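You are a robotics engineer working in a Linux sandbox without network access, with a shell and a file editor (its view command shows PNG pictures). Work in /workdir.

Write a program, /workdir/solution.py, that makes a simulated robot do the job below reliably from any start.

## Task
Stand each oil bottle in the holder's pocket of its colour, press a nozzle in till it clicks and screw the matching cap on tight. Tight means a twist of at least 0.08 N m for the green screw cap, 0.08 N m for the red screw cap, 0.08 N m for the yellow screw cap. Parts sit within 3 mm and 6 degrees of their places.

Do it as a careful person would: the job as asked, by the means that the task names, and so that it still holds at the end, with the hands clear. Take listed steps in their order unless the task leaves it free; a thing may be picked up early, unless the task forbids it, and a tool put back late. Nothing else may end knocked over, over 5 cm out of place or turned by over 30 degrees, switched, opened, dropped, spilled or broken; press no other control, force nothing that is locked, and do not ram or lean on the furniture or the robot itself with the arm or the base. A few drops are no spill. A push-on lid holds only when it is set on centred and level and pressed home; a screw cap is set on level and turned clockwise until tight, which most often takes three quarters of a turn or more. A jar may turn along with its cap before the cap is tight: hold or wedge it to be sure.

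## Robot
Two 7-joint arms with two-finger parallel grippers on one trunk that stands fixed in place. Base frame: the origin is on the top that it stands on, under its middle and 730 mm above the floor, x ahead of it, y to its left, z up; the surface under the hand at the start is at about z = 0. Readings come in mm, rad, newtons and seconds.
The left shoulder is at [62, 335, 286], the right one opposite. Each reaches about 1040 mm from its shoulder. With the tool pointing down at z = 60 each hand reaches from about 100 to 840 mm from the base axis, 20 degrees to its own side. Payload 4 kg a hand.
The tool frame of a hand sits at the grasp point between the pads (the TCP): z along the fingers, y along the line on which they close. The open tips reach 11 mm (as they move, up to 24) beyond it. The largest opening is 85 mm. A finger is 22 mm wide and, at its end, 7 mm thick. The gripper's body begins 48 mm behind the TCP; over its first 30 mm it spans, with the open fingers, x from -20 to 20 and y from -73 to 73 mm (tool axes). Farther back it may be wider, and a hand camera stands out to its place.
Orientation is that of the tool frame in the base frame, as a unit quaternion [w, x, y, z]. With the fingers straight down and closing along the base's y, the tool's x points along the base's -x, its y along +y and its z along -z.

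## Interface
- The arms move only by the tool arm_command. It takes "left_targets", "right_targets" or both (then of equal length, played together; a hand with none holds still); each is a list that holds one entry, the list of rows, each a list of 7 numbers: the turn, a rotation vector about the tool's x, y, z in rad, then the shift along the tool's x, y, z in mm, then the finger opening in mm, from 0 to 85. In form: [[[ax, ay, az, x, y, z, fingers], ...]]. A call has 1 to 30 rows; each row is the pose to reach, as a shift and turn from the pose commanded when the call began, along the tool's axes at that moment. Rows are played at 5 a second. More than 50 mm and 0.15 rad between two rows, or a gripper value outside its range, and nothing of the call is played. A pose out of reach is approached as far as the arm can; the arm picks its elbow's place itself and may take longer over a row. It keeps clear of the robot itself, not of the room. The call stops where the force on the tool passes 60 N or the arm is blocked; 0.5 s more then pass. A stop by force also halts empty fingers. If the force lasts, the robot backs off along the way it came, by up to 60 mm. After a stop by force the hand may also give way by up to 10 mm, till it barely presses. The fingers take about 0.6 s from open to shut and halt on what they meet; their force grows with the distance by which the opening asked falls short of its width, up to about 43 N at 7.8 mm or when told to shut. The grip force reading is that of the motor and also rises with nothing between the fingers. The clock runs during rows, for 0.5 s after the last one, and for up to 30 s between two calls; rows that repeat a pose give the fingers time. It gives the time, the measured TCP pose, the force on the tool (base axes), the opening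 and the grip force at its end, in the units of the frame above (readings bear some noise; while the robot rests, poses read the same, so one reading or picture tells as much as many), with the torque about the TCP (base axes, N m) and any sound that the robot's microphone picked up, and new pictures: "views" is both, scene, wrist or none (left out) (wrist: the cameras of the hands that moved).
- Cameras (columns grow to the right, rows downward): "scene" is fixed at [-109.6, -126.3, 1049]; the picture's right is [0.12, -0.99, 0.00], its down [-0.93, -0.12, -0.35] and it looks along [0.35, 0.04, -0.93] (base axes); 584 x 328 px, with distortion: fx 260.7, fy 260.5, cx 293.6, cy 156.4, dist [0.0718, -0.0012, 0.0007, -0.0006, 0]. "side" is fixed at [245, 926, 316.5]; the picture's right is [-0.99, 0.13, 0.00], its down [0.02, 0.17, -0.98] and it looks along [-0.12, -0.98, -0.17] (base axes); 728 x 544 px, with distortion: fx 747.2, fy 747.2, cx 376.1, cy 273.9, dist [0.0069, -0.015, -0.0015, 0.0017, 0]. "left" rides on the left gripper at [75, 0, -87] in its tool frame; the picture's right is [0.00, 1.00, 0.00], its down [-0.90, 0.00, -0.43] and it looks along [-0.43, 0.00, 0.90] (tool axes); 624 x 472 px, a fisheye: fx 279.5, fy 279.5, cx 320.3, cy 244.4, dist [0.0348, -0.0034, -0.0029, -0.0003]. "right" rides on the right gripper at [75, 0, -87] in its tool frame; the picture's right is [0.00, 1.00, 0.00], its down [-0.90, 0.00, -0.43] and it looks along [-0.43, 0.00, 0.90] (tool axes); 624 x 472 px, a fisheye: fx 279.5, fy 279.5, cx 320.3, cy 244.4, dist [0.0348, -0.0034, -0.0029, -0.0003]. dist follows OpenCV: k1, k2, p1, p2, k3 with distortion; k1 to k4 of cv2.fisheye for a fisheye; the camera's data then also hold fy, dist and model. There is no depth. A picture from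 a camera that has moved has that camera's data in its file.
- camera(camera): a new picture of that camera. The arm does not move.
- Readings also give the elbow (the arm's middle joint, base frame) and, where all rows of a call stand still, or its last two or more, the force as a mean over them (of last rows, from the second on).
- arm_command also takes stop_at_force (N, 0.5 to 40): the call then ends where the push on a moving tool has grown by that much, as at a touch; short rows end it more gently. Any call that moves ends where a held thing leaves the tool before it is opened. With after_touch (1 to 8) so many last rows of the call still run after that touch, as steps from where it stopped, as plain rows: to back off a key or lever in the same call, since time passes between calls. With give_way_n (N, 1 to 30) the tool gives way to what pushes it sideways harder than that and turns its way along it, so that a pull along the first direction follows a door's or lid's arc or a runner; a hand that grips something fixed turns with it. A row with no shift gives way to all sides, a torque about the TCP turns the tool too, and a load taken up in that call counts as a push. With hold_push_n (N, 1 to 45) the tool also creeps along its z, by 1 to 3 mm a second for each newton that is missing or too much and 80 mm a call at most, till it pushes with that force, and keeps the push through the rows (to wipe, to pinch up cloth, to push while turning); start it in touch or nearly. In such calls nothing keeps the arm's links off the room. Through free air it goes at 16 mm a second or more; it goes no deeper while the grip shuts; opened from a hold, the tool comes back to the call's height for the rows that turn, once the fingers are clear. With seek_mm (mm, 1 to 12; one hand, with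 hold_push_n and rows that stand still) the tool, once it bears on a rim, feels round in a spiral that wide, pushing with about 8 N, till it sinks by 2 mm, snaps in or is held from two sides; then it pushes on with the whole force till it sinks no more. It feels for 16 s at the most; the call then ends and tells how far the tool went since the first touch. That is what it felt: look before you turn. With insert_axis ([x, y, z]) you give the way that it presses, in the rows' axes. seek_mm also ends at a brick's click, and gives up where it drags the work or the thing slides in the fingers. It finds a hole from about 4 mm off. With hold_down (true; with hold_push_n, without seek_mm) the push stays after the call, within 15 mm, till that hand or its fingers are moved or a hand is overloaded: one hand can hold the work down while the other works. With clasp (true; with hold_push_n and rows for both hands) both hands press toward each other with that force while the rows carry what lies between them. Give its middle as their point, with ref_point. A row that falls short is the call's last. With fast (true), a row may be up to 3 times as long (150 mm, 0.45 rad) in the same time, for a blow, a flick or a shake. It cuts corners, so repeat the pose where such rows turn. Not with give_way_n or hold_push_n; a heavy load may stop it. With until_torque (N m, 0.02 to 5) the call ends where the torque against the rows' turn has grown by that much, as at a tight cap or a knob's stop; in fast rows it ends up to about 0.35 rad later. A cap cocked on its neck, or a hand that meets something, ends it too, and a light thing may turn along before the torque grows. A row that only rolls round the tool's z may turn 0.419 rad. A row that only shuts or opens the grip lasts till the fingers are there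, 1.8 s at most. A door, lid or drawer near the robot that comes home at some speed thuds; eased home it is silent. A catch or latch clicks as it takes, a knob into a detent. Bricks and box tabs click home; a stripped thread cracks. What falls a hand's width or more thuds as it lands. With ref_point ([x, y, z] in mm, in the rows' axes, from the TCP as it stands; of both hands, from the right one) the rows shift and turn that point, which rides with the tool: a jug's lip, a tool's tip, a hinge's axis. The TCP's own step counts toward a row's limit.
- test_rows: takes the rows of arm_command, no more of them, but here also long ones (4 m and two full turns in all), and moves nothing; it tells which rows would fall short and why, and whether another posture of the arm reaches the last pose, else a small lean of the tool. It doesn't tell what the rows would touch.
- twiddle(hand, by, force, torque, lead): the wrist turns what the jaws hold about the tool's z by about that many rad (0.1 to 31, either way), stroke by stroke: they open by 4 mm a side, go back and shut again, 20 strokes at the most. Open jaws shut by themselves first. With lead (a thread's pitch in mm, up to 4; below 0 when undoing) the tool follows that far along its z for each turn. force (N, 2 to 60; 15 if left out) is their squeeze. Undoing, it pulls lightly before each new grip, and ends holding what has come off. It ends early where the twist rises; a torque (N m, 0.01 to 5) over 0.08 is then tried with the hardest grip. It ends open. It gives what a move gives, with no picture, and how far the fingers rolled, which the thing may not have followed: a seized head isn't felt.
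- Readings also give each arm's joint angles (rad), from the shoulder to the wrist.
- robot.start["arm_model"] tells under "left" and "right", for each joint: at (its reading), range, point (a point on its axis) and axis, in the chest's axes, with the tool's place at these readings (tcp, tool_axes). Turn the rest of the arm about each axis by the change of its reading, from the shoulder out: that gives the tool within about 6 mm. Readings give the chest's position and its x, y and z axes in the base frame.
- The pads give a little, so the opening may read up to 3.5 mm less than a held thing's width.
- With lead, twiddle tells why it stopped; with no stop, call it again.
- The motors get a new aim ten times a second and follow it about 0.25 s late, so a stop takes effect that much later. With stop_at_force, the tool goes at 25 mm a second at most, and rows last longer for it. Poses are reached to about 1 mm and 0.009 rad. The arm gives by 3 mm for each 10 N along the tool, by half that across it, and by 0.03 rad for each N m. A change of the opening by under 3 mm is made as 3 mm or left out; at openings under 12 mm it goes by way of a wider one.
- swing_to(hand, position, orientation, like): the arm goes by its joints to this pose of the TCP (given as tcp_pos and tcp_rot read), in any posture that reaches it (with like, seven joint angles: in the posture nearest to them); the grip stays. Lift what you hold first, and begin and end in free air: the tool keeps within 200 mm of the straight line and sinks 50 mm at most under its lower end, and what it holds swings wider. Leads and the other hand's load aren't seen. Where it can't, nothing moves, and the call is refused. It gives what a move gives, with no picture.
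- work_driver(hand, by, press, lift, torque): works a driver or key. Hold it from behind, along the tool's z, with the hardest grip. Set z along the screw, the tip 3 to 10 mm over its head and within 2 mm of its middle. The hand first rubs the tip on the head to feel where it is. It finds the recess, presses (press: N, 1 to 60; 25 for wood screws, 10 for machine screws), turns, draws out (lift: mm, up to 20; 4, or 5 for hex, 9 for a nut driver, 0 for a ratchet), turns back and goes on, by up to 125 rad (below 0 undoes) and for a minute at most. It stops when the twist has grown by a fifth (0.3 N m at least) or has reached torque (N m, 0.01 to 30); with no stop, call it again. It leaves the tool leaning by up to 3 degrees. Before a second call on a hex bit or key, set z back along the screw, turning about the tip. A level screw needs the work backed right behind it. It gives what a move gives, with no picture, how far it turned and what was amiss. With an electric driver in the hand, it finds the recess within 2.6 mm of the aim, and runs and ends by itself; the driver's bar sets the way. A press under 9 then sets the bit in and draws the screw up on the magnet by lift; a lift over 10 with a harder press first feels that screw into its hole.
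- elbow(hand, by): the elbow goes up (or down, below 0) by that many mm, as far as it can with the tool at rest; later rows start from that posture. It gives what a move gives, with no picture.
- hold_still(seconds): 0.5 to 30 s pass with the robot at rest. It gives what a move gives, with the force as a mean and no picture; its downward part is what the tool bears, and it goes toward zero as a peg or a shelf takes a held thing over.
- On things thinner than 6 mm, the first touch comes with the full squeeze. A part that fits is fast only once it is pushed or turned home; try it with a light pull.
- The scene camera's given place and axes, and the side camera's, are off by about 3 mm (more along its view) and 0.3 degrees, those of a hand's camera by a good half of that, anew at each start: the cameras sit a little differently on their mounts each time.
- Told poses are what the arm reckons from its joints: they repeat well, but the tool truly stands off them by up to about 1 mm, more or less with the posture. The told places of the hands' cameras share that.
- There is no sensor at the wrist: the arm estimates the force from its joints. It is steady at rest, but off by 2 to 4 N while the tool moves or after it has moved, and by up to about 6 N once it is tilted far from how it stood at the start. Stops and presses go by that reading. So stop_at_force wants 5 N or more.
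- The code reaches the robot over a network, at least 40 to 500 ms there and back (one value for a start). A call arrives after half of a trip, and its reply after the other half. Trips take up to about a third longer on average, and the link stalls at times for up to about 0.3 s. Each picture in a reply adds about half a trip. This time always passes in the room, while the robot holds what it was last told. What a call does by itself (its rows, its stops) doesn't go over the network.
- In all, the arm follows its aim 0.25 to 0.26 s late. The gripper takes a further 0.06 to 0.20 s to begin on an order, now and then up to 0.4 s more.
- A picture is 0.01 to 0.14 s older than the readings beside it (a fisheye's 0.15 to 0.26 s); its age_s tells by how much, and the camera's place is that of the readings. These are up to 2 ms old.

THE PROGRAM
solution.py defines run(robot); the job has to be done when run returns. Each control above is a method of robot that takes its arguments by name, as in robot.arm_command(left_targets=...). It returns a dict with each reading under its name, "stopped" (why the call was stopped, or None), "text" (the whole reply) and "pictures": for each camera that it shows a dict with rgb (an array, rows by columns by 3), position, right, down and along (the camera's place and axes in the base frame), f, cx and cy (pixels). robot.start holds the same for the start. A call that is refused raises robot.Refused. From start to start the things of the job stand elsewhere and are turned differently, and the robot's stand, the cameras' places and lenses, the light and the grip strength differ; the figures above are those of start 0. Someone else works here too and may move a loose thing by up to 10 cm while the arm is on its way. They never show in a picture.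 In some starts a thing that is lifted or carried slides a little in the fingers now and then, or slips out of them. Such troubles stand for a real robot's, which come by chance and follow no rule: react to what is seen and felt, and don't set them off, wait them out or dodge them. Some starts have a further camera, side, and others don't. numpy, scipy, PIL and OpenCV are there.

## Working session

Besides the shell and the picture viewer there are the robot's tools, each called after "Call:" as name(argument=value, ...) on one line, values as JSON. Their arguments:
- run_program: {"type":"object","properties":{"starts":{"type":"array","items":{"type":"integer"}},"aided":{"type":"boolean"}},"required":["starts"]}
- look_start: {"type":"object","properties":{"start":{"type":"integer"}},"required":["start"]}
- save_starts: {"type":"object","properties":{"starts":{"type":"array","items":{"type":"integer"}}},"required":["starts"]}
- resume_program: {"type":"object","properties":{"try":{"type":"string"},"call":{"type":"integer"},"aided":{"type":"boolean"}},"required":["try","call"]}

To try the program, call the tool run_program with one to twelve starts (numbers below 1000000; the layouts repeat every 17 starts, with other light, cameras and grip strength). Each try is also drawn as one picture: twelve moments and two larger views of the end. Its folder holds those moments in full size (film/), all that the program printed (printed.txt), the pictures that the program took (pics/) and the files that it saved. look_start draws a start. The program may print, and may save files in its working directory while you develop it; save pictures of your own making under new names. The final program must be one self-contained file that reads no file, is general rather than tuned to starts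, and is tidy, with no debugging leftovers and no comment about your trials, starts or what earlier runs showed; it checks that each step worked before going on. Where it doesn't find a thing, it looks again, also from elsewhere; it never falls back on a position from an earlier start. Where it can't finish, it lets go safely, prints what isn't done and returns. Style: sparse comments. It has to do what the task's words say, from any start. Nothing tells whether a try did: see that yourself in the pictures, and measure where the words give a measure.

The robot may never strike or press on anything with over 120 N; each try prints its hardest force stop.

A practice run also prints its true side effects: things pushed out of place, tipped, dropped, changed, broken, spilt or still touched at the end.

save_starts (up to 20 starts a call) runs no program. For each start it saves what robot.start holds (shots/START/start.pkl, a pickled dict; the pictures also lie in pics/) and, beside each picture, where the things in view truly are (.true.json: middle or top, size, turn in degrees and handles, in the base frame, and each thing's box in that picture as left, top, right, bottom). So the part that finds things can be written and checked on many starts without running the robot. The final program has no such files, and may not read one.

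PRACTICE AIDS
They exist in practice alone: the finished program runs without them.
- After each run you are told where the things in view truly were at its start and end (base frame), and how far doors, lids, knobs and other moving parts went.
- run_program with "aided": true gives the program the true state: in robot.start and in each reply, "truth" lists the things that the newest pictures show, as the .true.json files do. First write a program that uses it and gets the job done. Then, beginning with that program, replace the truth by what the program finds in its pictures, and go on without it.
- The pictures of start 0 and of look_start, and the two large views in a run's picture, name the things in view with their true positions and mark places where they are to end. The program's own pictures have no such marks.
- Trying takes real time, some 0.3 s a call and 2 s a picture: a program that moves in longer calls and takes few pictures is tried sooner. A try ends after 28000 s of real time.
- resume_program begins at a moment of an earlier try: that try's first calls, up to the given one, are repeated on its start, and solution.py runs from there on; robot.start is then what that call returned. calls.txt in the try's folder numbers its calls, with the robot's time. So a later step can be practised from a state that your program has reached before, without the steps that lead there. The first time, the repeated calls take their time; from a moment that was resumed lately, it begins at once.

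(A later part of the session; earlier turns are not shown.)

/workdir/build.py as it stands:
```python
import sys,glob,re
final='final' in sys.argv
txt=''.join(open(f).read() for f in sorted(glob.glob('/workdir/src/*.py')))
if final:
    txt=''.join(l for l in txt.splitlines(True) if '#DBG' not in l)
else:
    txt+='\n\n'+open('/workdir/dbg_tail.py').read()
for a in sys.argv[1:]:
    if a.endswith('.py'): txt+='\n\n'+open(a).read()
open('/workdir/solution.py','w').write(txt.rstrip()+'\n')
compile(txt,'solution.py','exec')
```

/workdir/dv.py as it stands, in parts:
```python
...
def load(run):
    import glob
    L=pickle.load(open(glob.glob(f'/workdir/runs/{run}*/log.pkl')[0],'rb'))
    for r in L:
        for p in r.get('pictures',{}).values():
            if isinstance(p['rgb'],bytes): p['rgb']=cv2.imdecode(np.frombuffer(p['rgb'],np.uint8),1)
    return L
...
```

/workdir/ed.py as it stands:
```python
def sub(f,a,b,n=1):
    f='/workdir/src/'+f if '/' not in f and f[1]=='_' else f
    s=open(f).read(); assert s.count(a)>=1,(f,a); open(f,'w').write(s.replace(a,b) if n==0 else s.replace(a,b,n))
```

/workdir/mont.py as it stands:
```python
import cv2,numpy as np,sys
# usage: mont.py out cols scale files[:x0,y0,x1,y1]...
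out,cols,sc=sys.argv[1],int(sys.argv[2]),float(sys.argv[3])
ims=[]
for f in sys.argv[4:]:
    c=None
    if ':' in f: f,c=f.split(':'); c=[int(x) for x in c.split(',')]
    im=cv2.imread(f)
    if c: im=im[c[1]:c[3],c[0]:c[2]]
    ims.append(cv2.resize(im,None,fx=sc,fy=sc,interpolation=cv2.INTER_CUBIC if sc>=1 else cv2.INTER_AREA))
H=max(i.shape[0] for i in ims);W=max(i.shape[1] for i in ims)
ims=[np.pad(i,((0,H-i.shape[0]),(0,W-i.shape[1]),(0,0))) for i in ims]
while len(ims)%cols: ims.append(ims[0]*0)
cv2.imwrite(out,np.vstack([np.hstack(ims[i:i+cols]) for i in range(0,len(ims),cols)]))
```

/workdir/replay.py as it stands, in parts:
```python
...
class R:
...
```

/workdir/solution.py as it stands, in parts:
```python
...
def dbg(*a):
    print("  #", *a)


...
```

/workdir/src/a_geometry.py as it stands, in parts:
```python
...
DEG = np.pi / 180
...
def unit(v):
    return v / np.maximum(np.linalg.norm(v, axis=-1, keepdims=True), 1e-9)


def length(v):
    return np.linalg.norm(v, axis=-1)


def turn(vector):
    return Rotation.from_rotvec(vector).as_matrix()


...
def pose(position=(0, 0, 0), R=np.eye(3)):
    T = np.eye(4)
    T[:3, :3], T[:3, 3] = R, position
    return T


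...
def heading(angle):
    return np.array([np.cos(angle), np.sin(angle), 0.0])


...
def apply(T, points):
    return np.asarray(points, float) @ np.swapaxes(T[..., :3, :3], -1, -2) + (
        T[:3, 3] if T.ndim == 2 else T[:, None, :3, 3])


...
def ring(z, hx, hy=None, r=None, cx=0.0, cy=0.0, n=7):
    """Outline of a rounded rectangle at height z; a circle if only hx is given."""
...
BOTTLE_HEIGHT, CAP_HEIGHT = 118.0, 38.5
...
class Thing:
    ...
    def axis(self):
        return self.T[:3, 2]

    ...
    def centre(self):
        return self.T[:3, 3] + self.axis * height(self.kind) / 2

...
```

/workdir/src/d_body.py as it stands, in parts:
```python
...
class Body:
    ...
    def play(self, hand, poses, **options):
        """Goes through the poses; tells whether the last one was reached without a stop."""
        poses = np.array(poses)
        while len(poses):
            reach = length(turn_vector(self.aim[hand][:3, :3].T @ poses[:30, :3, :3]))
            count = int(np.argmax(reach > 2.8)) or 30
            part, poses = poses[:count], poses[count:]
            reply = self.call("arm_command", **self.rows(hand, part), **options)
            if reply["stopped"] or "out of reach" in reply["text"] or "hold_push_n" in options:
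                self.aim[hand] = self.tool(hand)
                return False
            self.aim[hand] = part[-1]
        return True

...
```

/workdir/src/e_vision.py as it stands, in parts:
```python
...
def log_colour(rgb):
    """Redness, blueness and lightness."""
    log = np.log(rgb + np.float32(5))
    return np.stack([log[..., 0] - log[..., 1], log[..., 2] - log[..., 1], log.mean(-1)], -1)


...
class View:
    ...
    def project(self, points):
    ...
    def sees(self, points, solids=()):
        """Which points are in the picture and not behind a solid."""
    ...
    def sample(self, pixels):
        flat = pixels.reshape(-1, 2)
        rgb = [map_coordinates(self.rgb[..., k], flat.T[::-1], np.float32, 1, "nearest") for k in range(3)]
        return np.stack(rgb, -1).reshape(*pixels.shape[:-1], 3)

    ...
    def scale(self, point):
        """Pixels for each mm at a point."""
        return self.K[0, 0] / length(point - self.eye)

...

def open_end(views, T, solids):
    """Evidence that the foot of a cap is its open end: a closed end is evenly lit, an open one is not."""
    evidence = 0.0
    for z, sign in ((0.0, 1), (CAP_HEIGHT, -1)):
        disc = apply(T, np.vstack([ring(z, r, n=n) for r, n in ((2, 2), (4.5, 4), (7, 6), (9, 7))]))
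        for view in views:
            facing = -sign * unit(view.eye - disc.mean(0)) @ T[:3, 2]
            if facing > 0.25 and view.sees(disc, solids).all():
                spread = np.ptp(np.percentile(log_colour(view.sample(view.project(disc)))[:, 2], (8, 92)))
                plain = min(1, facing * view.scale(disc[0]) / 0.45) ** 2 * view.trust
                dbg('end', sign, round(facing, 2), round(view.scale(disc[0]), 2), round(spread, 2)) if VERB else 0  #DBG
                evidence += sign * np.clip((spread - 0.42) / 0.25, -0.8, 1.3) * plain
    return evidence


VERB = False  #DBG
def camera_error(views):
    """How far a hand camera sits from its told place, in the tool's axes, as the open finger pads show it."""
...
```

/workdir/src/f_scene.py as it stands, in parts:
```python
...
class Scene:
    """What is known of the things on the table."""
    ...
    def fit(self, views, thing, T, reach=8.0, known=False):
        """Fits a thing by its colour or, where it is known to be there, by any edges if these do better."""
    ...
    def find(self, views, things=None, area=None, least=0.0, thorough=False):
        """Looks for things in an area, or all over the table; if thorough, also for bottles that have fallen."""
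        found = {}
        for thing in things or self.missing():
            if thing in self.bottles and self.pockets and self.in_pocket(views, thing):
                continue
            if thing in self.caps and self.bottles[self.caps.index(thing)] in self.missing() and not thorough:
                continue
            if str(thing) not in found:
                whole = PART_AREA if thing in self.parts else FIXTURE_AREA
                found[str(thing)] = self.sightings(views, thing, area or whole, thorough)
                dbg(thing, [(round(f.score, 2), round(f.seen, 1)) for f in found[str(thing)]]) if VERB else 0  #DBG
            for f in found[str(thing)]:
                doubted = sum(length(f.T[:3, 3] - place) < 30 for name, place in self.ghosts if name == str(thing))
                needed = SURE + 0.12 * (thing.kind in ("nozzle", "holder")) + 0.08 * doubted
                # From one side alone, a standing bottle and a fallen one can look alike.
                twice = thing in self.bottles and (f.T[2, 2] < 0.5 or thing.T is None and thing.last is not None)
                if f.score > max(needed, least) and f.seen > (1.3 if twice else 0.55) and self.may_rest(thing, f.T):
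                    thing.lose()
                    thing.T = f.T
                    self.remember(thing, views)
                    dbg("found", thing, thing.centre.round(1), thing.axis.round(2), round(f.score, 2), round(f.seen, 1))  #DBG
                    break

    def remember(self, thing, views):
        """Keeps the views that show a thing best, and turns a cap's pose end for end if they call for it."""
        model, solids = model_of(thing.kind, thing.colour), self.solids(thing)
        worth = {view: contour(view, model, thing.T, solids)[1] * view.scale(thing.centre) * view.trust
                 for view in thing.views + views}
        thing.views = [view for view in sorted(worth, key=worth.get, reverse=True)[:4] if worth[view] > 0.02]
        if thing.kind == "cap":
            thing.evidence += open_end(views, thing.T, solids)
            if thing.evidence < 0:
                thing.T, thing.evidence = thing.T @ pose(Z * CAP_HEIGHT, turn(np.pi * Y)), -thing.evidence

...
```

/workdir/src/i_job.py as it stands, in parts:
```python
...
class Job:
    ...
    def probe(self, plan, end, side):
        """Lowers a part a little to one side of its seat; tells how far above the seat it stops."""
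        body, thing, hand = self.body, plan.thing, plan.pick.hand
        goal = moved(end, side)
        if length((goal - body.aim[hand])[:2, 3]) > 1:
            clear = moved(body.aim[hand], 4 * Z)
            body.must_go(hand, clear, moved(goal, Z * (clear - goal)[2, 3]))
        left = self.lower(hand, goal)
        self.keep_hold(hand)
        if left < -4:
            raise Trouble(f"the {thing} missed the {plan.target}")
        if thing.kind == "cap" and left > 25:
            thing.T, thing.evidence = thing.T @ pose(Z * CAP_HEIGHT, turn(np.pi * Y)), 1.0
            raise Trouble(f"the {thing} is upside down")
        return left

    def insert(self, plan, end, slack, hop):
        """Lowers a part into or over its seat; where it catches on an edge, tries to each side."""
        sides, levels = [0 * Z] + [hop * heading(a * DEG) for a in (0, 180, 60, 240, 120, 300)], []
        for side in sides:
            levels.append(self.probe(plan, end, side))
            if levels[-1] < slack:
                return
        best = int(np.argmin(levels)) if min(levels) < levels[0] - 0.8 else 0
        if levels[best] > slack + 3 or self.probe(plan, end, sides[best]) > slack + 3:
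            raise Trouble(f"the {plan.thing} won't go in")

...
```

```bash
cd /workdir && grep -n "" runs/024_start95/out.txt | sed -n '/white nozzle left to red bottle tilts 50 40/,/no way to take/p' | cut -c1-200 | head -70; cat tr.py
```

```text
150:  # ===== white nozzle left to red bottle tilts 50 40
151:  .[160] t309.9 swing_to right  p[441.6, -253.3, 308.3] tilt0 F[-0.6, -0.3, 0.6] w11.2/0.0 dq 0.00  
152:  .[161] t313.8 swing_to right  p[294.3, -529.9, 406.3] tilt0 F[-0.8, -0.5, -0.2] w11.2/0.2 dq 0.26  
153:  .[162] t318.2 swing_to left  p[414.2, 204.2, 319.6] tilt24 F[-0.4, 0.3, -0.7] w85.1/0.2 dq 0.03  
154:  .[163] t322.5 swing_to left  p[158.8, -72.3, 207.7] tilt50 F[-0.6, -2.1, -1.8] w85.1/0.0 dq 0.01  
155:  .[166] t326.9 arm_command left  p[107.4, -124.7, 59.9] tilt50 F[0.2, -0.4, -2.9] w36.5/0.2  
156:  # close white nozzle 0.67 1.0 [ 2.2 -0.6  0. ] [ 2.4 -0.5  0. ]
157:  .[169] t329.2 arm_command left  p[109.1, -123.5, 60.3] tilt50 F[-0.3, -0.8, -3.3] w36.5/0.0  
158:  .[170] t332.2 arm_command left {'stop_at_force': 8} p[77.2, -94.9, 25.2] tilt50 F[1.6, 0.0, -1.0] w36.5/0.0  
159:  .[171] t333.6 arm_command left  p[77.3, -94.9, 25.2] tilt50 F[1.6, 0.1, -1.0] w15.6/0.1  
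160:  .[172] t334.8 arm_command left  p[77.3, -94.9, 25.1] tilt50 F[1.6, 0.0, -1.0] w11.6/0.1  
161:  # width 11.6 18.0
162:  .[173] t336.4 arm_command left  p[77.4, -94.9, 25.1] tilt50 F[1.6, 0.0, -1.0] w36.5/0.0  
163:  .[174] t337.8 arm_command left  p[109.6, -123.4, 60.4] tilt50 F[-0.7, -0.5, -3.2] w36.5/0.1  
164:the left hand missed the white nozzle; trying again
165:  .[175] t339.4 arm_command left  p[109.0, -123.8, 203.4] tilt50 F[0.6, 0.2, -2.0] w36.5/0.0  
166:  # found white nozzle [114.5  -1.2   9. ] [-0.84  0.55  0.  ] 0.74 1.0
167:  # ===== white nozzle left to red bottle tilts 20 70
168:  .[178] t348.1 swing_to left  p[168.5, -141.9, 193.3] tilt37 F[0.7, -1.0, -1.7] w36.5/0.1 dq 0.01  
169:  .[179] t353.2 swing_to left  p[247.6, -189.5, 210.3] tilt20 F[-1.1, -0.7, -1.4] w36.5/0.0 dq 0.05  
170:  .[182] t357.6 arm_command left  p[247.0, -255.4, 79.6] tilt20 F[1.7, -0.8, -1.0] w36.5/0.0  
171:  # close white nozzle 0.92 1.0 [0.  0.2 0. ] [0.2 1.1 0. ]
172:  .[185] t360.2 arm_command left  p[247.6, -253.2, 78.9] tilt20 F[1.0, -0.7, -0.1] w36.5/0.0  
173:  .[186] t363.0 arm_command left {'stop_at_force': 8} p[236.2, -239.1, 27.5] tilt20 F[0.3, 0.7, -0.9] w36.5/0.0  
174:  .[187] t364.8 arm_command left  p[236.1, -239.1, 27.4] tilt20 F[0.1, 0.6, -0.8] w18.1/17.6  
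175:  # width 18.1 18.0
176:  .[188] t365.8 arm_command left  p[235.7, -238.9, 43.1] tilt20 F[-1.1, -0.8, -0.5] w18.1/17.0  
177:  .[189] t371.0 arm_command left  p[241.8, -30.1, 168.4] tilt70 F[-1.8, 0.2, -2.1] w18.1/17.4  
178:  # off nozzle -2.0 0.0
179:  # hand white nozzle - TRUE [-1.5 -0.1 -0.9] tilt 0 (expected 0)
180:  .[190] t373.0 arm_command left {'stop_at_force': 6} p[243.1, -30.5, 150.5] tilt70 F[-2.2, 0.4, -3.9] w18.1/17.3 stopped in row 7 (left hand): the force on the tool changed by as much 
181:  # lower 3.9
182:  .[191] t374.4 arm_command left  p[242.4, -30.2, 150.8] tilt70 F[-1.7, 0.1, -2.9] w18.1/48.2  
183:  .[192] t375.6 arm_command left  p[242.8, -30.3, 150.6] tilt70 F[-1.8, 0.2, 1.2] w18.1/47.4  
184:  .[193] t376.7 arm_command left  p[242.7, -30.3, 150.5] tilt71 F[-0.6, -0.5, 5.4] w18.1/47.9  
185:  .[194] t377.9 arm_command left  p[242.5, -29.9, 149.8] tilt71 F[-2.1, 0.4, 8.5] w18.1/47.8  
186:  .[195] t379.1 arm_command left  p[242.3, -29.7, 149.3] tilt71 F[-2.4, 2.4, 12.1] w18.1/47.6  
187:  .[196] t380.3 arm_command left  p[242.4, -29.9, 148.9] tilt71 F[-4.4, 3.0, 14.7] w18.1/48.3  
188:  .[197] t381.5 arm_command left  p[242.8, -30.0, 147.7] tilt71 F[-4.4, 3.3, 18.0] w18.1/48.0  
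189:  .[198] t382.7 arm_command left  p[242.4, -30.1, 147.5] tilt71 F[-4.0, 4.6, 22.3] w18.1/47.9  
190:  .[199] t383.5 arm_command left  p[241.9, -30.0, 148.2] tilt70 F[-0.5, 0.8, -1.3] w17.7/47.6  
191:  # push 3.3 False
192:  .[200] t384.9 arm_command left  p[241.4, -30.0, 147.7] tilt70 F[-1.8, 1.2, -1.8] w30.4/0.0  
193:  .[201] t386.2 arm_command left  p[196.5, -55.9, 167.7] tilt70 F[-1.6, 1.4, -2.0] w30.4/0.1  
194:  .[204] t389.3 arm_command left  p[197.4, -55.3, 248.6] tilt69 F[0.1, -0.3, -2.9] w30.4/0.0  
195:  .[205] t392.5 swing_to left  p[258.3, -20.5, 225.3] tilt0 F[-0.3, -0.5, 0.1] w30.4/0.0 dq 0.01  
196:  .[206] t393.9 arm_command left  p[258.3, -20.6, 225.4] tilt0 F[-0.3, -0.3, 0.1] w45.2/0.0  
197:  # turned white nozzle [ 0.79 -0.49  0.37] 0.66 0.76
198:  .[209] t397.7 arm_command left  p[258.4, -20.6, 225.4] tilt0 F[-0.3, -0.4, 0.1] w11.2/0.0  
199:  .[210] t398.7 arm_command left  p[259.0, -20.6, 189.2] tilt0 F[0.9, 0.1, 0.5] w11.2/0.1  
200:  .[211] t401.1 arm_command left {'stop_at_force': 6} p[259.2, -21.3, 163.1] tilt0 F[-0.3, -2.0, 1.4] w11.2/0.1 stopped in row 9 (left hand): the force on the tool changed by as much 
201:  # lower 1.8
202:  .[212] t402.2 arm_command left  p[259.3, -21.4, 163.0] tilt0 F[-0.2, -1.4, 4.8] w11.2/0.5  
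203:  .[213] t403.4 arm_command left  p[259.5, -21.5, 162.9] tilt0 F[-0.6, -0.1, 9.2] w11.2/0.4  
204:  .[214] t404.6 arm_command left  p[259.3, -21.4, 162.8] tilt0 F[-0.3, 0.6, 13.3] w11.2/0.4  
205:  .[215] t405.8 arm_command left  p[259.3, -21.4, 162.7] tilt0 F[-0.5, 1.4, 17.5] w11.2/0.0  
206:  .[216] t407.0 arm_command left  p[259.4, -21.4, 162.6] tilt0 F[-1.4, 1.1, 23.2] w11.2/0.3  
207:  .[217] t408.2 arm_command left  p[259.3, -21.5, 160.2] tilt0 F[-1.5, 1.9, 21.7] w11.2/0.1  {'heard': 'snap'}
208:  .[218] t409.4 arm_command left  p[259.2, -21.0, 159.3] tilt1 F[-1.1, 2.8, 24.9] w11.6/0.5  
209:  .[219] t410.6 arm_command left  p[259.2, -21.0, 159.1] tilt0 F[-2.4, 5.6, 30.2] w11.6/1.6  
210:  .[220] t411.8 arm_command left  p[259.3, -21.1, 159.1] tilt1 F[-3.0, 6.7, 34.7] w11.6/1.8  
211:  .[221] t412.5 arm_command left  p[258.6, -20.6, 159.6] tilt0 F[-0.1, -1.2, 2.7] w11.2/0.2  
212:  # push 4.0 True
213:  .[222] t413.9 arm_command left  p[258.2, -20.9, 196.4] tilt0 F[-0.5, -0.6, -0.7] w11.2/0.0  
214:no way to take the white nozzle; trying again
# usage: tr.py run regex k1 k2 ...  truth of things (newest sighting at or before call k)
import sys,glob,pickle,re
L=pickle.load(open(glob.glob(f'/workdir/runs/{sys.argv[1]}*/log.pkl')[0],'rb'))
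for k in map(int,sys.argv[3:]):
    print(k,L[k].get('call'),'; '.join(f"{t['name'].split()[0]} {t['name'].split()[-1]} {[int(c) for c in t['centre']]} t{t.get('tilt')} y{t.get('yaw',t.get('turn'))}" for t in L[k].get('truth') or [] if re.search(sys.argv[2],t['name'])))
```

```bash
cd /workdir && python3 tr.py 024_start95 "green|amla" 304 305 306 308 309 311 314 317 320 323 325 418 419; python3 tr.py 024_start95 "nozzle$" 166 168 170 172 176 177 207 208 209 222; python3 - <<'E'
import pickle
L=pickle.load(open('/workdir/runs/024_start95/log.pkl','rb'))
print(L[304]['truth'][0])
E
```

```text
304 arm_command amla bottle [260, 65, 67] t0 y90.0; green cap [256, 63, 180] t0 y30.0
305 arm_command amla bottle [260, 65, 67] t0 y90.0; green cap [256, 62, 155] t0 y30.0
306 arm_command amla bottle [260, 65, 67] t0 y90.0; green cap [256, 62, 156] t0 y30.0
308 arm_command amla bottle [260, 65, 67] t0 y90.0; green cap [259, 63, 155] t0 y31.0
309 arm_command amla bottle [260, 65, 67] t0 y90.0; green cap [259, 63, 155] t0 y31.0
311 arm_command amla bottle [260, 65, 67] t0 y90.0; green cap [253, 61, 156] t0 y30.0
314 arm_command amla bottle [260, 65, 67] t0 y90.0; green cap [258, 65, 155] t0 y31.0
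317 arm_command amla bottle [260, 65, 67] t1 y90.0; green cap [254, 59, 156] t1 y30.0
320 arm_command amla bottle [260, 65, 67] t0 y90.0; green cap [255, 64, 156] t1 y30.0
323 arm_command amla bottle [260, 65, 67] t0 y90.0; green cap [258, 60, 156] t1 y31.0
325 arm_command amla bottle [260, 65, 67] t0 y90.0; green cap [258, 60, 180] t1 y31.0
418 arm_command amla bottle [260, 65, 67] t0 y90.0; green cap [257, 64, 180] t0 y40.0
419 arm_command amla bottle [260, 65, 67] t1 y90.0; green cap [258, 65, 136] t1 y38.0
166 arm_command white nozzle [226, -229, 9] t90 y-139.0; white nozzle [63, -82, 9] t90 y47.0; white nozzle [260, 65, 132] t0 y-28.0
168 camera white nozzle [226, -229, 9] t90 y-139.0; white nozzle [63, -82, 9] t90 y47.0; white nozzle [260, 65, 132] t0 y-28.0
170 arm_command white nozzle [226, -229, 9] t90 y-139.0; white nozzle [114, 0, 9] t90 y56.0; white nozzle [260, 65, 132] t0 y-28.0
172 arm_command white nozzle [226, -229, 9] t90 y-139.0; white nozzle [114, 0, 9] t90 y56.0; white nozzle [260, 65, 132] t0 y-28.0
176 hold_still white nozzle [226, -229, 9] t90 y-139.0; white nozzle [114, 0, 9] t90 y56.0; white nozzle [260, 65, 132] t0 y-28.0
177 camera white nozzle [226, -229, 9] t90 y-139.0; white nozzle [114, 0, 9] t90 y56.0; white nozzle [260, 65, 132] t0 y-28.0
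207 hold_still white nozzle [259, -21, 135] t0 y-146.0; white nozzle [114, 0, 9] t90 y56.0; white nozzle [260, 65, 132] t0 y-28.0
208 camera white nozzle [259, -21, 135] t0 y-146.0; white nozzle [114, 0, 9] t90 y56.0; white nozzle [260, 65, 132] t0 y-28.0
209 arm_command white nozzle [259, -21, 135] t0 y-146.0; white nozzle [114, 0, 9] t90 y56.0; white nozzle [260, 65, 132] t0 y-28.0
222 arm_command white nozzle [260, -21, 132] t0 y-146.0; white nozzle [114, 0, 9] t90 y56.0; white nozzle [260, 65, 132] t0 y-28.0
{'name': 'amla oil bottle', 'centre': [260.0, 65.0, 67.0], 'size': [46.0, 28.0, 118.0], 'yaw': 90.0, 'tilt': 0, 'foot_top_z': [8.0, 126.0]}
```

```bash
cd /workdir && cat replay.py h1.py; grep -n "yellow cap" runs/024_start98/out.txt | cut -c1-200; cat rg.py
```

```text
# usage: replay.py run [hook.py] - runs the run's own solution.py against its logged replies
import sys,glob,re,os,numpy as np,dv
run=glob.glob(f'/workdir/runs/{sys.argv[1]}*')[0]; L=dv.load(sys.argv[1])
G={'__name__':'sol'}; exec(compile(open(run+'/solution.py').read(),'sol','exec'),G)
calls=[l.split()[3] for l in open(run+'/calls.txt')]
bad={}; n=0; line={}
for l in open(run+'/out.txt'):
    m=re.match(r'  \.\[(\d+)\]',l)
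    if m: n=int(m[1]); line[n]=l
    if l.startswith('  # test_rows'): bad[n]=bad.get(n,0)+1
class R:
    class Refused(Exception): pass
    start=dict(L[0]); k=0; last=0
    def __getattr__(s,name):
        def f(**a):
            if name=='test_rows':
                if bad.get(R.last,0): bad[R.last]-=1; return {'text':'no'}
                return {'text':'every row is in reach'}
            if R.k+1>=len(L) or R.k>=STOP: os._exit(0)
            if L[R.k+1]['call']!=name:
                if name=='swing_to': raise R.Refused('replay')
                print('DIVERGED',R.k,name,flush=True); os._exit(1)
            R.k+=1; r=dict(L[R.k]); r['text']='out of reach' if 'out of reach' in line.get(R.k,'') else ''; r['heard']=r.get('heard','') if 'heard' in line.get(R.k,'') else ''
            if r['hand'] and name!='camera': R.last=R.k
            return r
        return f
STOP=10**9
G['dbg_call']=lambda *a:None; G['dbg']=lambda *a:None; G['dbg_slide']=lambda *a:None; G['dbg_end']=lambda j:None; G['dbg_begin']=lambda j:G.__setitem__('JOB',j)
G['R']=R; G['L']=L; np.set_printoptions(suppress=True,precision=1,linewidth=200)
if len(sys.argv)>2: exec(open(sys.argv[2]).read(),G); STOP=G.get('STOP',STOP)
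G['run'](R())
STOP=420
_s=Scene.shift
def sh(self,thing,T):
    if thing.kind=='bottle' and thing.colour=='yellow' and thing.seat: print(R.k,T[:3,3],len(thing.views),[ (v.eye.round().tolist(),round(self.fit([v],thing,T,1).score,2)) for v in thing.views][:3],flush=True)
    _s(self,thing,T)
Scene.shift=sh
16:  # found yellow cap [  61.  -100.3   14.1] [0.24 0.97 0.  ] 0.85 1.1
324:  # ===== yellow cap left to yellow bottle tilts 33 60
332:  # close yellow cap 0.97 1.0 [-0.5 -1.1  0. ] [-0.3 -1.7  0. ]
341:  # hand yellow cap - TRUE [-1.   0.1  0.4] tilt 180 (expected 0)
354:  # doubt yellow cap 0.67 1.0 17.6
355:  # found yellow cap [  76.6 -104.7   14.1] [-0.3  -0.95  0.  ] 0.95 1.0
356:the yellow cap is upside down; trying again
368:  # ===== yellow cap right to yellow bottle tilts 20 70
371:  # close yellow cap 0.96 1.0 [0.  0.3 0. ] [-0.6  1.3  0. ]
379:  # hand yellow cap - TRUE [-0.1 -0.8  1. ] tilt 1 (expected 0)
# usage: rg.py run first last [width]
import sys,glob,re
d=glob.glob(f'/workdir/runs/{sys.argv[1]}*')[0]; n=0
for l in open(d+'/out.txt'):
    m=re.match(r'  \.\[(\d+)\]',l)
    if m: n=int(m[1])
    if int(sys.argv[2])<=n<=int(sys.argv[3]): print(l.rstrip()[:int(sys.argv[4]) if len(sys.argv)>4 else 160])
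```

```bash
cd /workdir && cat > h2.py <<'E'
STOP=365
_oe=open_end
def open_end(views,T,solids):
    out=[]
    for z, sign in ((0.0, 1), (CAP_HEIGHT, -1)):
        disc = apply(T, np.vstack([ring(z, r, n=n) for r, n in ((2, 2), (4.5, 4), (7, 6), (9, 7))]))
        for view in views:
            facing = -sign * unit(view.eye - disc.mean(0)) @ T[:3, 2]
            if facing > 0.25 and view.sees(disc, solids).all():
                spread = np.ptp(np.percentile(log_colour(view.sample(view.project(disc)))[:, 2], (8, 92)))
                out.append((sign,round(facing,2),round(view.scale(disc[0]),2),round(spread,2)))
                if length(T[:2,3]-(65,-100))<50 and view.tool is not None:
                    c=view.project(disc).mean(0).astype(int); r=int(40*view.scale(disc[0]))
                    crop=view.rgb[max(c[1]-r,0):c[1]+r,max(c[0]-r,0):c[0]+r]
                    cv2.imwrite(f'/workdir/v/end_{R.k:03d}_{len(out)}.png',cv2.resize(crop[...,::-1],(240,240),interpolation=cv2.INTER_CUBIC))
    e=_oe(views,T,solids)
    if length(T[:2,3]-(65,-100))<50 and out: print(R.k,T[:3,2],out,round(e,2),flush=True)
    return e
E
rm -f v/end_*; time python3 replay.py 024_start98 h2.py; python3 mont.py v/m.png 5 1 v/end_*.png; ls v/end_*
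```

```text
31 [0.3 1.  0. ] [(-1, np.float64(0.7), np.float64(0.74), np.float64(0.34))] 0.32
34 [0.3 1.  0. ] [(-1, np.float64(0.54), np.float64(0.75), np.float64(0.6))] -0.56
37 [-0.3 -1.   0. ] [(1, np.float64(0.51), np.float64(0.9), np.float64(0.89))] 1.3
the green bottle slipped out of the left hand; trying again
63 [-0.3 -1.   0. ] [(1, np.float64(0.82), np.float64(0.49), np.float64(0.27))] -0.46
87 [-0.3 -1.   0. ] [(1, np.float64(0.56), np.float64(0.59), np.float64(0.86))] 0.69
90 [-0.3 -1.   0. ] [(1, np.float64(0.57), np.float64(0.54), np.float64(1.35))] 0.61
132 [-0.3 -1.   0. ] [(1, np.float64(0.78), np.float64(0.66), np.float64(0.2))] -0.8
135 [-0.3 -1.   0. ] [(1, np.float64(0.62), np.float64(0.53), np.float64(0.47))] 0.12
167 [-0.3 -1.   0. ] [(1, np.float64(0.74), np.float64(0.56), np.float64(0.88))] 1.1
220 [-0.3 -1.   0. ] [(1, np.float64(0.61), np.float64(0.66), np.float64(0.96))] 1.03
258 [-0.3 -1.   0. ] [(1, np.float64(0.48), np.float64(0.61), np.float64(0.49))] 0.12
311 [-0.3 -1.   0. ] [(1, np.float64(0.29), np.float64(0.78), np.float64(0.55))] 0.14
314 [-0.3 -1.   0. ] [(1, np.float64(0.42), np.float64(1.11), np.float64(0.25))] -0.7
328 [-0.3 -1.   0. ] [(1, np.float64(0.83), np.float64(0.5), np.float64(0.26))] -0.55
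351 [-0.3 -1.   0. ] [(-1, np.float64(0.77), np.float64(1.74), np.float64(0.44))] -0.07
v/end_031_1.png
v/end_034_1.png
v/end_037_1.png
v/end_063_1.png
v/end_087_1.png
v/end_090_1.png
v/end_132_1.png
v/end_135_1.png
v/end_167_1.png
v/end_220_1.png
v/end_258_1.png
v/end_311_1.png
v/end_314_1.png
v/end_328_1.png
v/end_351_1.png
real	1m7.203s
user	1m4.751s
sys	0m1.575s
```

View /workdir/v/m.png

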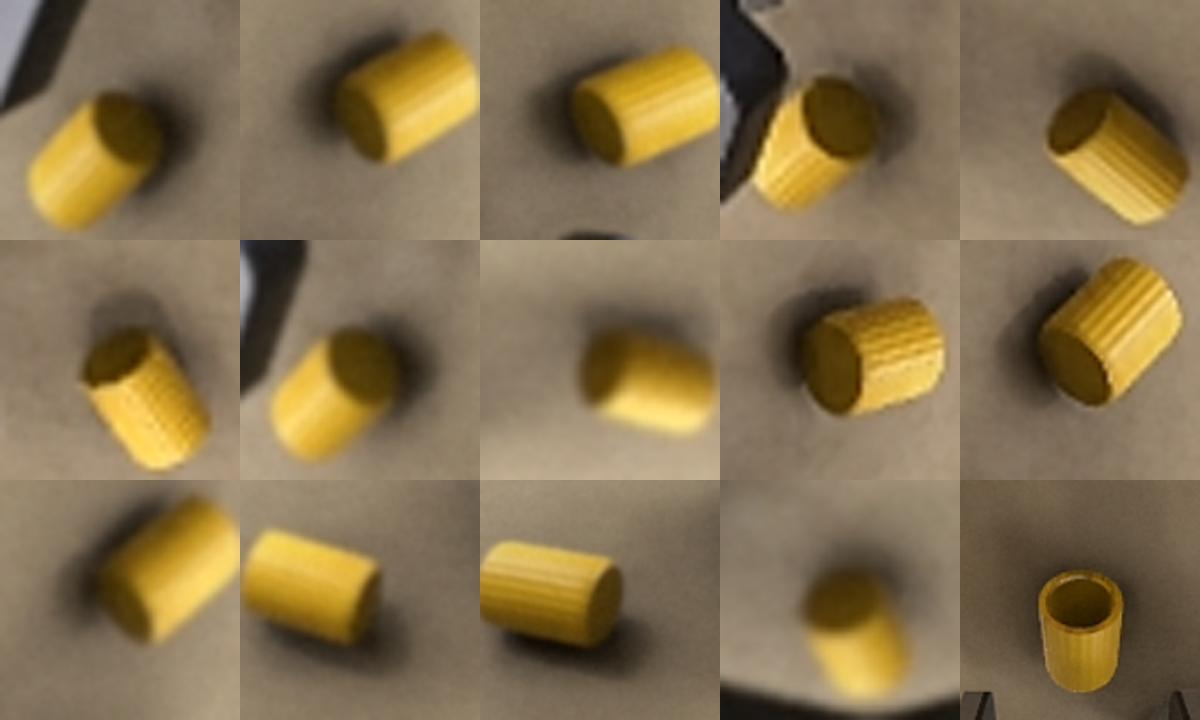

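```bash
cd /workdir && cat > h3.py <<'E'
import pickle,sys,atexit
_rem=Scene.remember
ROWS=[]
def spreads(view,T,solids):
    for z, sign in ((0.0, 1), (CAP_HEIGHT, -1)):
        disc = apply(T, np.vstack([ring(z, r, n=n) for r, n in ((2, 2), (4.5, 4), (7, 6), (9, 7))]))
        facing = -sign * unit(view.eye - disc.mean(0)) @ T[:3, 2]
        if facing > 0.25 and view.sees(disc, solids).all():
            return sign,facing,view.scale(disc[0]),np.ptp(np.percentile(log_colour(view.sample(view.project(disc)))[:, 2], (8, 92)))
def rem(self,thing,views):
    if thing.kind=='cap' and abs(thing.axis[2])<0.5:
        solids=self.solids(thing)
        for view in views:
            a=spreads(view,thing.T,solids)
            if a and view.tool is not None:
                f=self.fit([view],thing,thing.T,4)
                b=spreads(view,f.T,solids)
                if b:
                    c=view.project(thing.centre[None]).mean(0).astype(int); r=int(45*view.scale(thing.centre))
                    ROWS.append(dict(k=R.k,colour=thing.colour,centre=thing.centre,out=-a[0]*thing.axis,a=a,b=b,score=f.score,T=f.T,view=view,solids=solids))
    _rem(self,thing,views)
Scene.remember=rem
_so=Job.set_on
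GOOD=[]
def so(self,plan,end):
    T=plan.pick.grip.T.copy(); c=plan.thing.centre
    _so(self,plan,end)
    for r in ROWS:
        if r['colour']==plan.thing.colour and abs(r['out']@T[:3,2])>0.8 and length(r['centre']-c)<25:
            r['open']=r['out']@T[:3,2]<0; v=r.pop('view'); r['view']={k:x for k,x in v.__dict__.items() if k!='screens'}; r.pop('solids'); GOOD.append(r)
    pickle.dump(GOOD,open('/workdir/v/end_%s.pkl'%sys.argv[1],'wb'))
Job.set_on=so
E
rm -f v/end_*; time (for s in 83 88 59 90 91 92 93 94 95 96 97 98; do echo 024_start$s; done | OMP_NUM_THREADS=1 OPENBLAS_NUM_THREADS=1 xargs -P2 -I{} sh -c 'python3 replay.py {} h3.py 2>&1 | grep -v "trying again" | tail -1'); ls -la v/end_*
```

```text
All three bottles are in place, plugged and capped.
All three bottles are in place, plugged and capped.
All three bottles are in place, plugged and capped.
All three bottles are in place, plugged and capped.
All three bottles are in place, plugged and capped.
All three bottles are in place, plugged and capped.
All three bottles are in place, plugged and capped.
All three bottles are in place, plugged and capped.
All three bottles are in place, plugged and capped.
All three bottles are in place, plugged and capped.
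All three bottles are in place, plugged and capped.
All three bottles are in place, plugged and capped.
-rw-r--r-- 1 agent agent 30085564 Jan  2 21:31 v/end_024_start59.pkl
-rw-r--r-- 1 agent agent 15041410 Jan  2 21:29 v/end_024_start83.pkl
-rw-r--r-- 1 agent agent 15926602 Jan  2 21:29 v/end_024_start88.pkl
-rw-r--r-- 1 agent agent 15927095 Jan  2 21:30 v/end_024_start90.pkl
-rw-r--r-- 1 agent agent 18583291 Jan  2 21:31 v/end_024_start91.pkl
-rw-r--r-- 1 agent agent 13270915 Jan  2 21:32 v/end_024_start92.pkl
-rw-r--r-- 1 agent agent 23007343 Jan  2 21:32 v/end_024_start93.pkl
-rw-r--r-- 1 agent agent 16811302 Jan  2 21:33 v/end_024_start94.pkl
-rw-r--r-- 1 agent agent 26546194 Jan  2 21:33 v/end_024_start95.pkl
-rw-r--r-- 1 agent agent 17698068 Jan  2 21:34 v/end_024_start96.pkl
-rw-r--r-- 1 agent agent 16812339 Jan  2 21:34 v/end_024_start97.pkl
-rw-r--r-- 1 agent agent 26544622 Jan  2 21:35 v/end_024_start98.pkl
real	6m40.905s
user	12m3.405s
sys	0m16.167s
```

```bash
cd /workdir && cat > t_end4.py <<'E'
import pickle,glob,numpy as np
R=[dict(r,run=f[-6:-4]) for f in sorted(glob.glob('v/end_024*.pkl')) for r in pickle.load(open(f,'rb'))]
print(len(R),sum(r['open'] for r in R))
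for key in 'ab':
  for col in ('green','red','yellow'):
    for op in (False,True):
        v=[r[key][3] for r in R if r['open']==op and r['colour']==col and r[key][1]*r[key][2]>0.25]
        print(key,col,'open' if op else 'shut',len(v),np.percentile(v,(0,5,25,50,75,95,100)).round(2))
E
python3 t_end4.py
```

```text
333 125
a green shut 61 [0.13 0.14 0.21 0.26 0.3  0.5  0.65]
a green open 19 [0.58 0.67 0.87 1.09 1.26 1.48 1.51]
a red shut 37 [0.1  0.12 0.16 0.23 0.27 0.42 0.65]
a red open 41 [0.42 0.48 0.74 1.   1.26 1.51 1.73]
a yellow shut 83 [0.1  0.13 0.18 0.26 0.34 0.85 1.35]
a yellow open 52 [0.35 0.46 0.6  0.72 0.88 1.2  1.35]
b green shut 59 [0.11 0.14 0.19 0.25 0.3  0.37 0.45]
b green open 20 [0.45 0.64 0.89 1.03 1.22 1.49 1.67]
b red shut 36 [0.1  0.12 0.16 0.21 0.26 0.31 0.4 ]
b red open 43 [0.58 0.68 0.81 1.01 1.21 1.66 1.78]
b yellow shut 83 [0.09 0.13 0.2  0.27 0.32 0.43 0.64]
b yellow open 51 [0.35 0.52 0.64 0.75 0.93 1.32 1.35]
```

```bash
cd /workdir && rm -f v/end_* && cp -r src /tmp/src_024 && cat ed.py && python3 - <<'E'
from ed import sub
sub('e_vision.py','''def open_end(views, T, solids):
    """Evidence that the foot of a cap is its open end: a closed end is evenly lit, an open one is not."""
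    evidence = 0.0
    for z, sign in ((0.0, 1), (CAP_HEIGHT, -1)):
        disc = apply(T, np.vstack([ring(z, r, n=n) for r, n in ((2, 2), (4.5, 4), (7, 6), (9, 7))]))
        for view in views:
            facing = -sign * unit(view.eye - disc.mean(0)) @ T[:3, 2]
            if facing > 0.25 and view.sees(disc, solids).all():
                spread = np.ptp(np.percentile(log_colour(view.sample(view.project(disc)))[:, 2], (8, 92)))
                plain = min(1, facing * view.scale(disc[0]) / 0.45) ** 2 * view.trust
                dbg('end', sign, round(facing, 2), round(view.scale(disc[0]), 2), round(spread, 2)) if VERB else 0  #DBG
                evidence += sign * np.clip((spread - 0.42) / 0.25, -0.8, 1.3) * plain
    return evidence


VERB = False  #DBG
''','''def open_end(view, T, solids):
    """Evidence that the foot of a cap is its open end: a closed end is evenly lit, an open one is not."""
    for z, sign in ((0.0, 1), (CAP_HEIGHT, -1)):
        disc = apply(T, np.vstack([ring(z, r, n=n) for r, n in ((2, 2), (4.5, 4), (7, 6), (9, 7))]))
        facing = -sign * unit(view.eye - disc.mean(0)) @ T[:3, 2]
        if facing > 0.25 and view.sees(disc, solids).all():
            spread = np.ptp(np.percentile(log_colour(view.sample(view.project(disc)))[:, 2], (8, 92)))
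            plain = min(1, facing * view.scale(disc[0]) / 0.45) ** 2 * view.trust
            return sign * np.clip((spread - 0.45) / 0.25, -1, 1.3) * plain
    return 0.0


''')
sub('f_scene.py','''            thing.evidence += open_end(views, thing.T, solids)
''','''            thing.evidence += sum(open_end(view, self.fit([view], thing, thing.T, 4).T, solids) for view in views)
''')
sub('f_scene.py','''                dbg(thing, [(round(f.score, 2), round(f.seen, 1)) for f in found[str(thing)]]) if VERB else 0  #DBG
''','')
sub('i_job.py','''        """Lowers a part into or over its seat; where it catches on an edge, tries to each side."""
        sides, levels = [0 * Z] + [hop * heading(a * DEG) for a in (0, 180, 60, 240, 120, 300)], []
        for side in sides:
            levels.append(self.probe(plan, end, side))
            if levels[-1] < slack:
                return
''','''        """Lowers a part to its seat; where it catches on an edge, tries to each side and then further downhill."""
        sides, levels = [0 * Z] + [hop * heading(a * DEG) for a in (0, 180, 60, 240, 120, 300)], []
        for k in range(len(sides) + 3):
            if k == len(sides):
                downhill = -unit(np.dot(levels, sides))
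                sides += [1.8 * hop * turn(a * DEG * Z) @ downhill for a in (0, 35, -35)]
            levels.append(self.probe(plan, end, sides[k]))
            if levels[-1] < slack:
                return
''')
sub('i_job.py','''thing.T @ pose(Z * CAP_HEIGHT, turn(np.pi * Y)), 1.0''','''thing.T @ pose(Z * CAP_HEIGHT, turn(np.pi * Y)), 2.0''')
sub('d_body.py',''' or "hold_push_n" in options''','')
E
sed -i 's/\bChanged\b/Setback/g' src/*.py *.py; grep -n "class Setback" -A2 src/a_geometry.py; python3 build.py final && awk 'length>120 {print FILENAME":"FNR": "length}' src/*.py | wc -l;  for f in src/*.py; do awk 'length>120 && !/#DBG/ {print FILENAME":"FNR": "$0}' $f; done; python3 -m pyflakes solution.py; python3 -m pycodestyle --version
```

```text
def sub(f,a,b,n=1):
    f='/workdir/src/'+f if '/' not in f and f[1]=='_' else f
    s=open(f).read(); assert s.count(a)>=1,(f,a); open(f,'w').write(s.replace(a,b) if n==0 else s.replace(a,b,n))
25:class Setback(Trouble):
26-    """A plan no longer holds, through no fault of the grip."""
27-
26
src/e_vision.py:162:          + [(np.array([(x, side * 14, z) for x in (-14.3, 14.3) for z in (35, 79)]), side * Y, "white") for side in (1, -1)],
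src/e_vision.py:252:                 [spots(z, xs, [0], 0.6 * z - 95) for z, xs in ((20, [240]), (130, [240]), (245, [240]), (300, (0, 150)))]
src/e_vision.py:255:     "fallen": (4, 12, [spots(20, (32, 50), [0]), spots(20, (10, 32), [16])], [spots(20, (0, 35), [40]), spots(20, [82], [8])]),
src/e_vision.py:303:     lines = [((11, 49.2, 7), (11, 49.2, -22), 20), ((11, 44, 7), (11, 44, -22), 12), ((-7, 42.5, 10.9), (7, 42.5, 10.9), 20),
src/f_scene.py:177:                 other = max((self.fit([view], thing, T) for T in self.lookalikes(thing)), key=lambda f: f.score, default=f)
src/g_plan.py:29:     return [(level @ pose(R=turn((roll + half) * DEG * Z)), width, abs(roll) / 8) for roll in rolls for half in (0, 180)]
src/g_plan.py:57:                     yield Grip(thing.T if thing.kind == "bottle" else T, tool, width, cost + 8 / contact + 6 * (1 + tool[2, 2]), direct)
src/g_plan.py:83:         return any(np.all(np.less(apart(tool, pick.grip.tool), (20, 0.33))) for pick in self.failed if pick.hand == hand)
src/g_plan.py:100:         if postures is not None and arm.link_clearance(postures, solids + self.body.own_solids(hand, True)[1]).min() > 8:
src/g_plan.py:107:         gaps = hand_clearance(poses.reshape(-1, 4, 4), hand_balls(opening), solids + self.body.own_solids(hand, True)[0], 12)
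src/g_plan.py:149:                     picks += [Pick(same[i].cost + risk + cost[i, k], hand, same[i], width + 2 * play, None, None, q[i, k])
src/g_plan.py:170:             gaps = np.minimum(self.gaps(pick.hand, tools[good], grip.width, solids, shifts=np.linspace(0, hover, 3)[:, None] * Z),
src/g_plan.py:214:             key = (pick.hand, (inverse(pick.grip.T) @ pick.grip.tool).round(1).tobytes(), pick.grip.T.round(2).tobytes())
src/g_plan.py:235:                 path = None if q is None else self.carry(thing, pick.hand, q, start, full.way, held, grip.width, goal, hover)
src/g_plan.py:246:         return next((b for b in scene.bottles if b.colour == thing.colour and any(n.done for n in scene.riders(b))), None)
src/g_plan.py:279:         points = np.stack(np.meshgrid(np.arange(120, 640, 20.0), np.arange(-400, 500, 20.0), [12.0]), -1).reshape(-1, 1, 3)
src/g_plan.py:302:             return [resting(thing.kind, spot, turn(a * DEG * Z) @ R) for spot in spots for R in rests for a in range(0, 360, 30)]
src/h_eyes.py:45:         return 275.0 if any(thing.T is None and not thing.absent for thing in self.scene.fixtures[:2]) else SAFE_HEIGHT - 25
src/h_eyes.py:135:                 weights *= 1 - 0.85 * view.sees(points, scene.solids()) * ramp(view.scale(points), 0.4, 0.65) * view.trust
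src/h_eyes.py:152:             shown = sum(v.sees(points, scene.solids()) * v.scale(points) * ramp((unit(v.eye - points) * facing).sum(1), 0, 1)
src/i_job.py:73:                 if part.T is None or length(part.centre - place) > 8 or part is thing and apart(part.T, planned)[1] > 0.3:
src/i_job.py:319:         touch = pose(np.append(grip[:2, 3], bottle.T[2, 3] + CAP_TIGHT + CAP_HEIGHT + tip_reach(0)), body.aim[hand][:3, :3])
src/i_job.py:354:                 plan = planner.aside(other, lambda _: planner.picks(part, False)) if length(other.centre - part.centre) < 130 else None
python3.13: No module named pyflakes
python3.13: No module named pycodestyle
```

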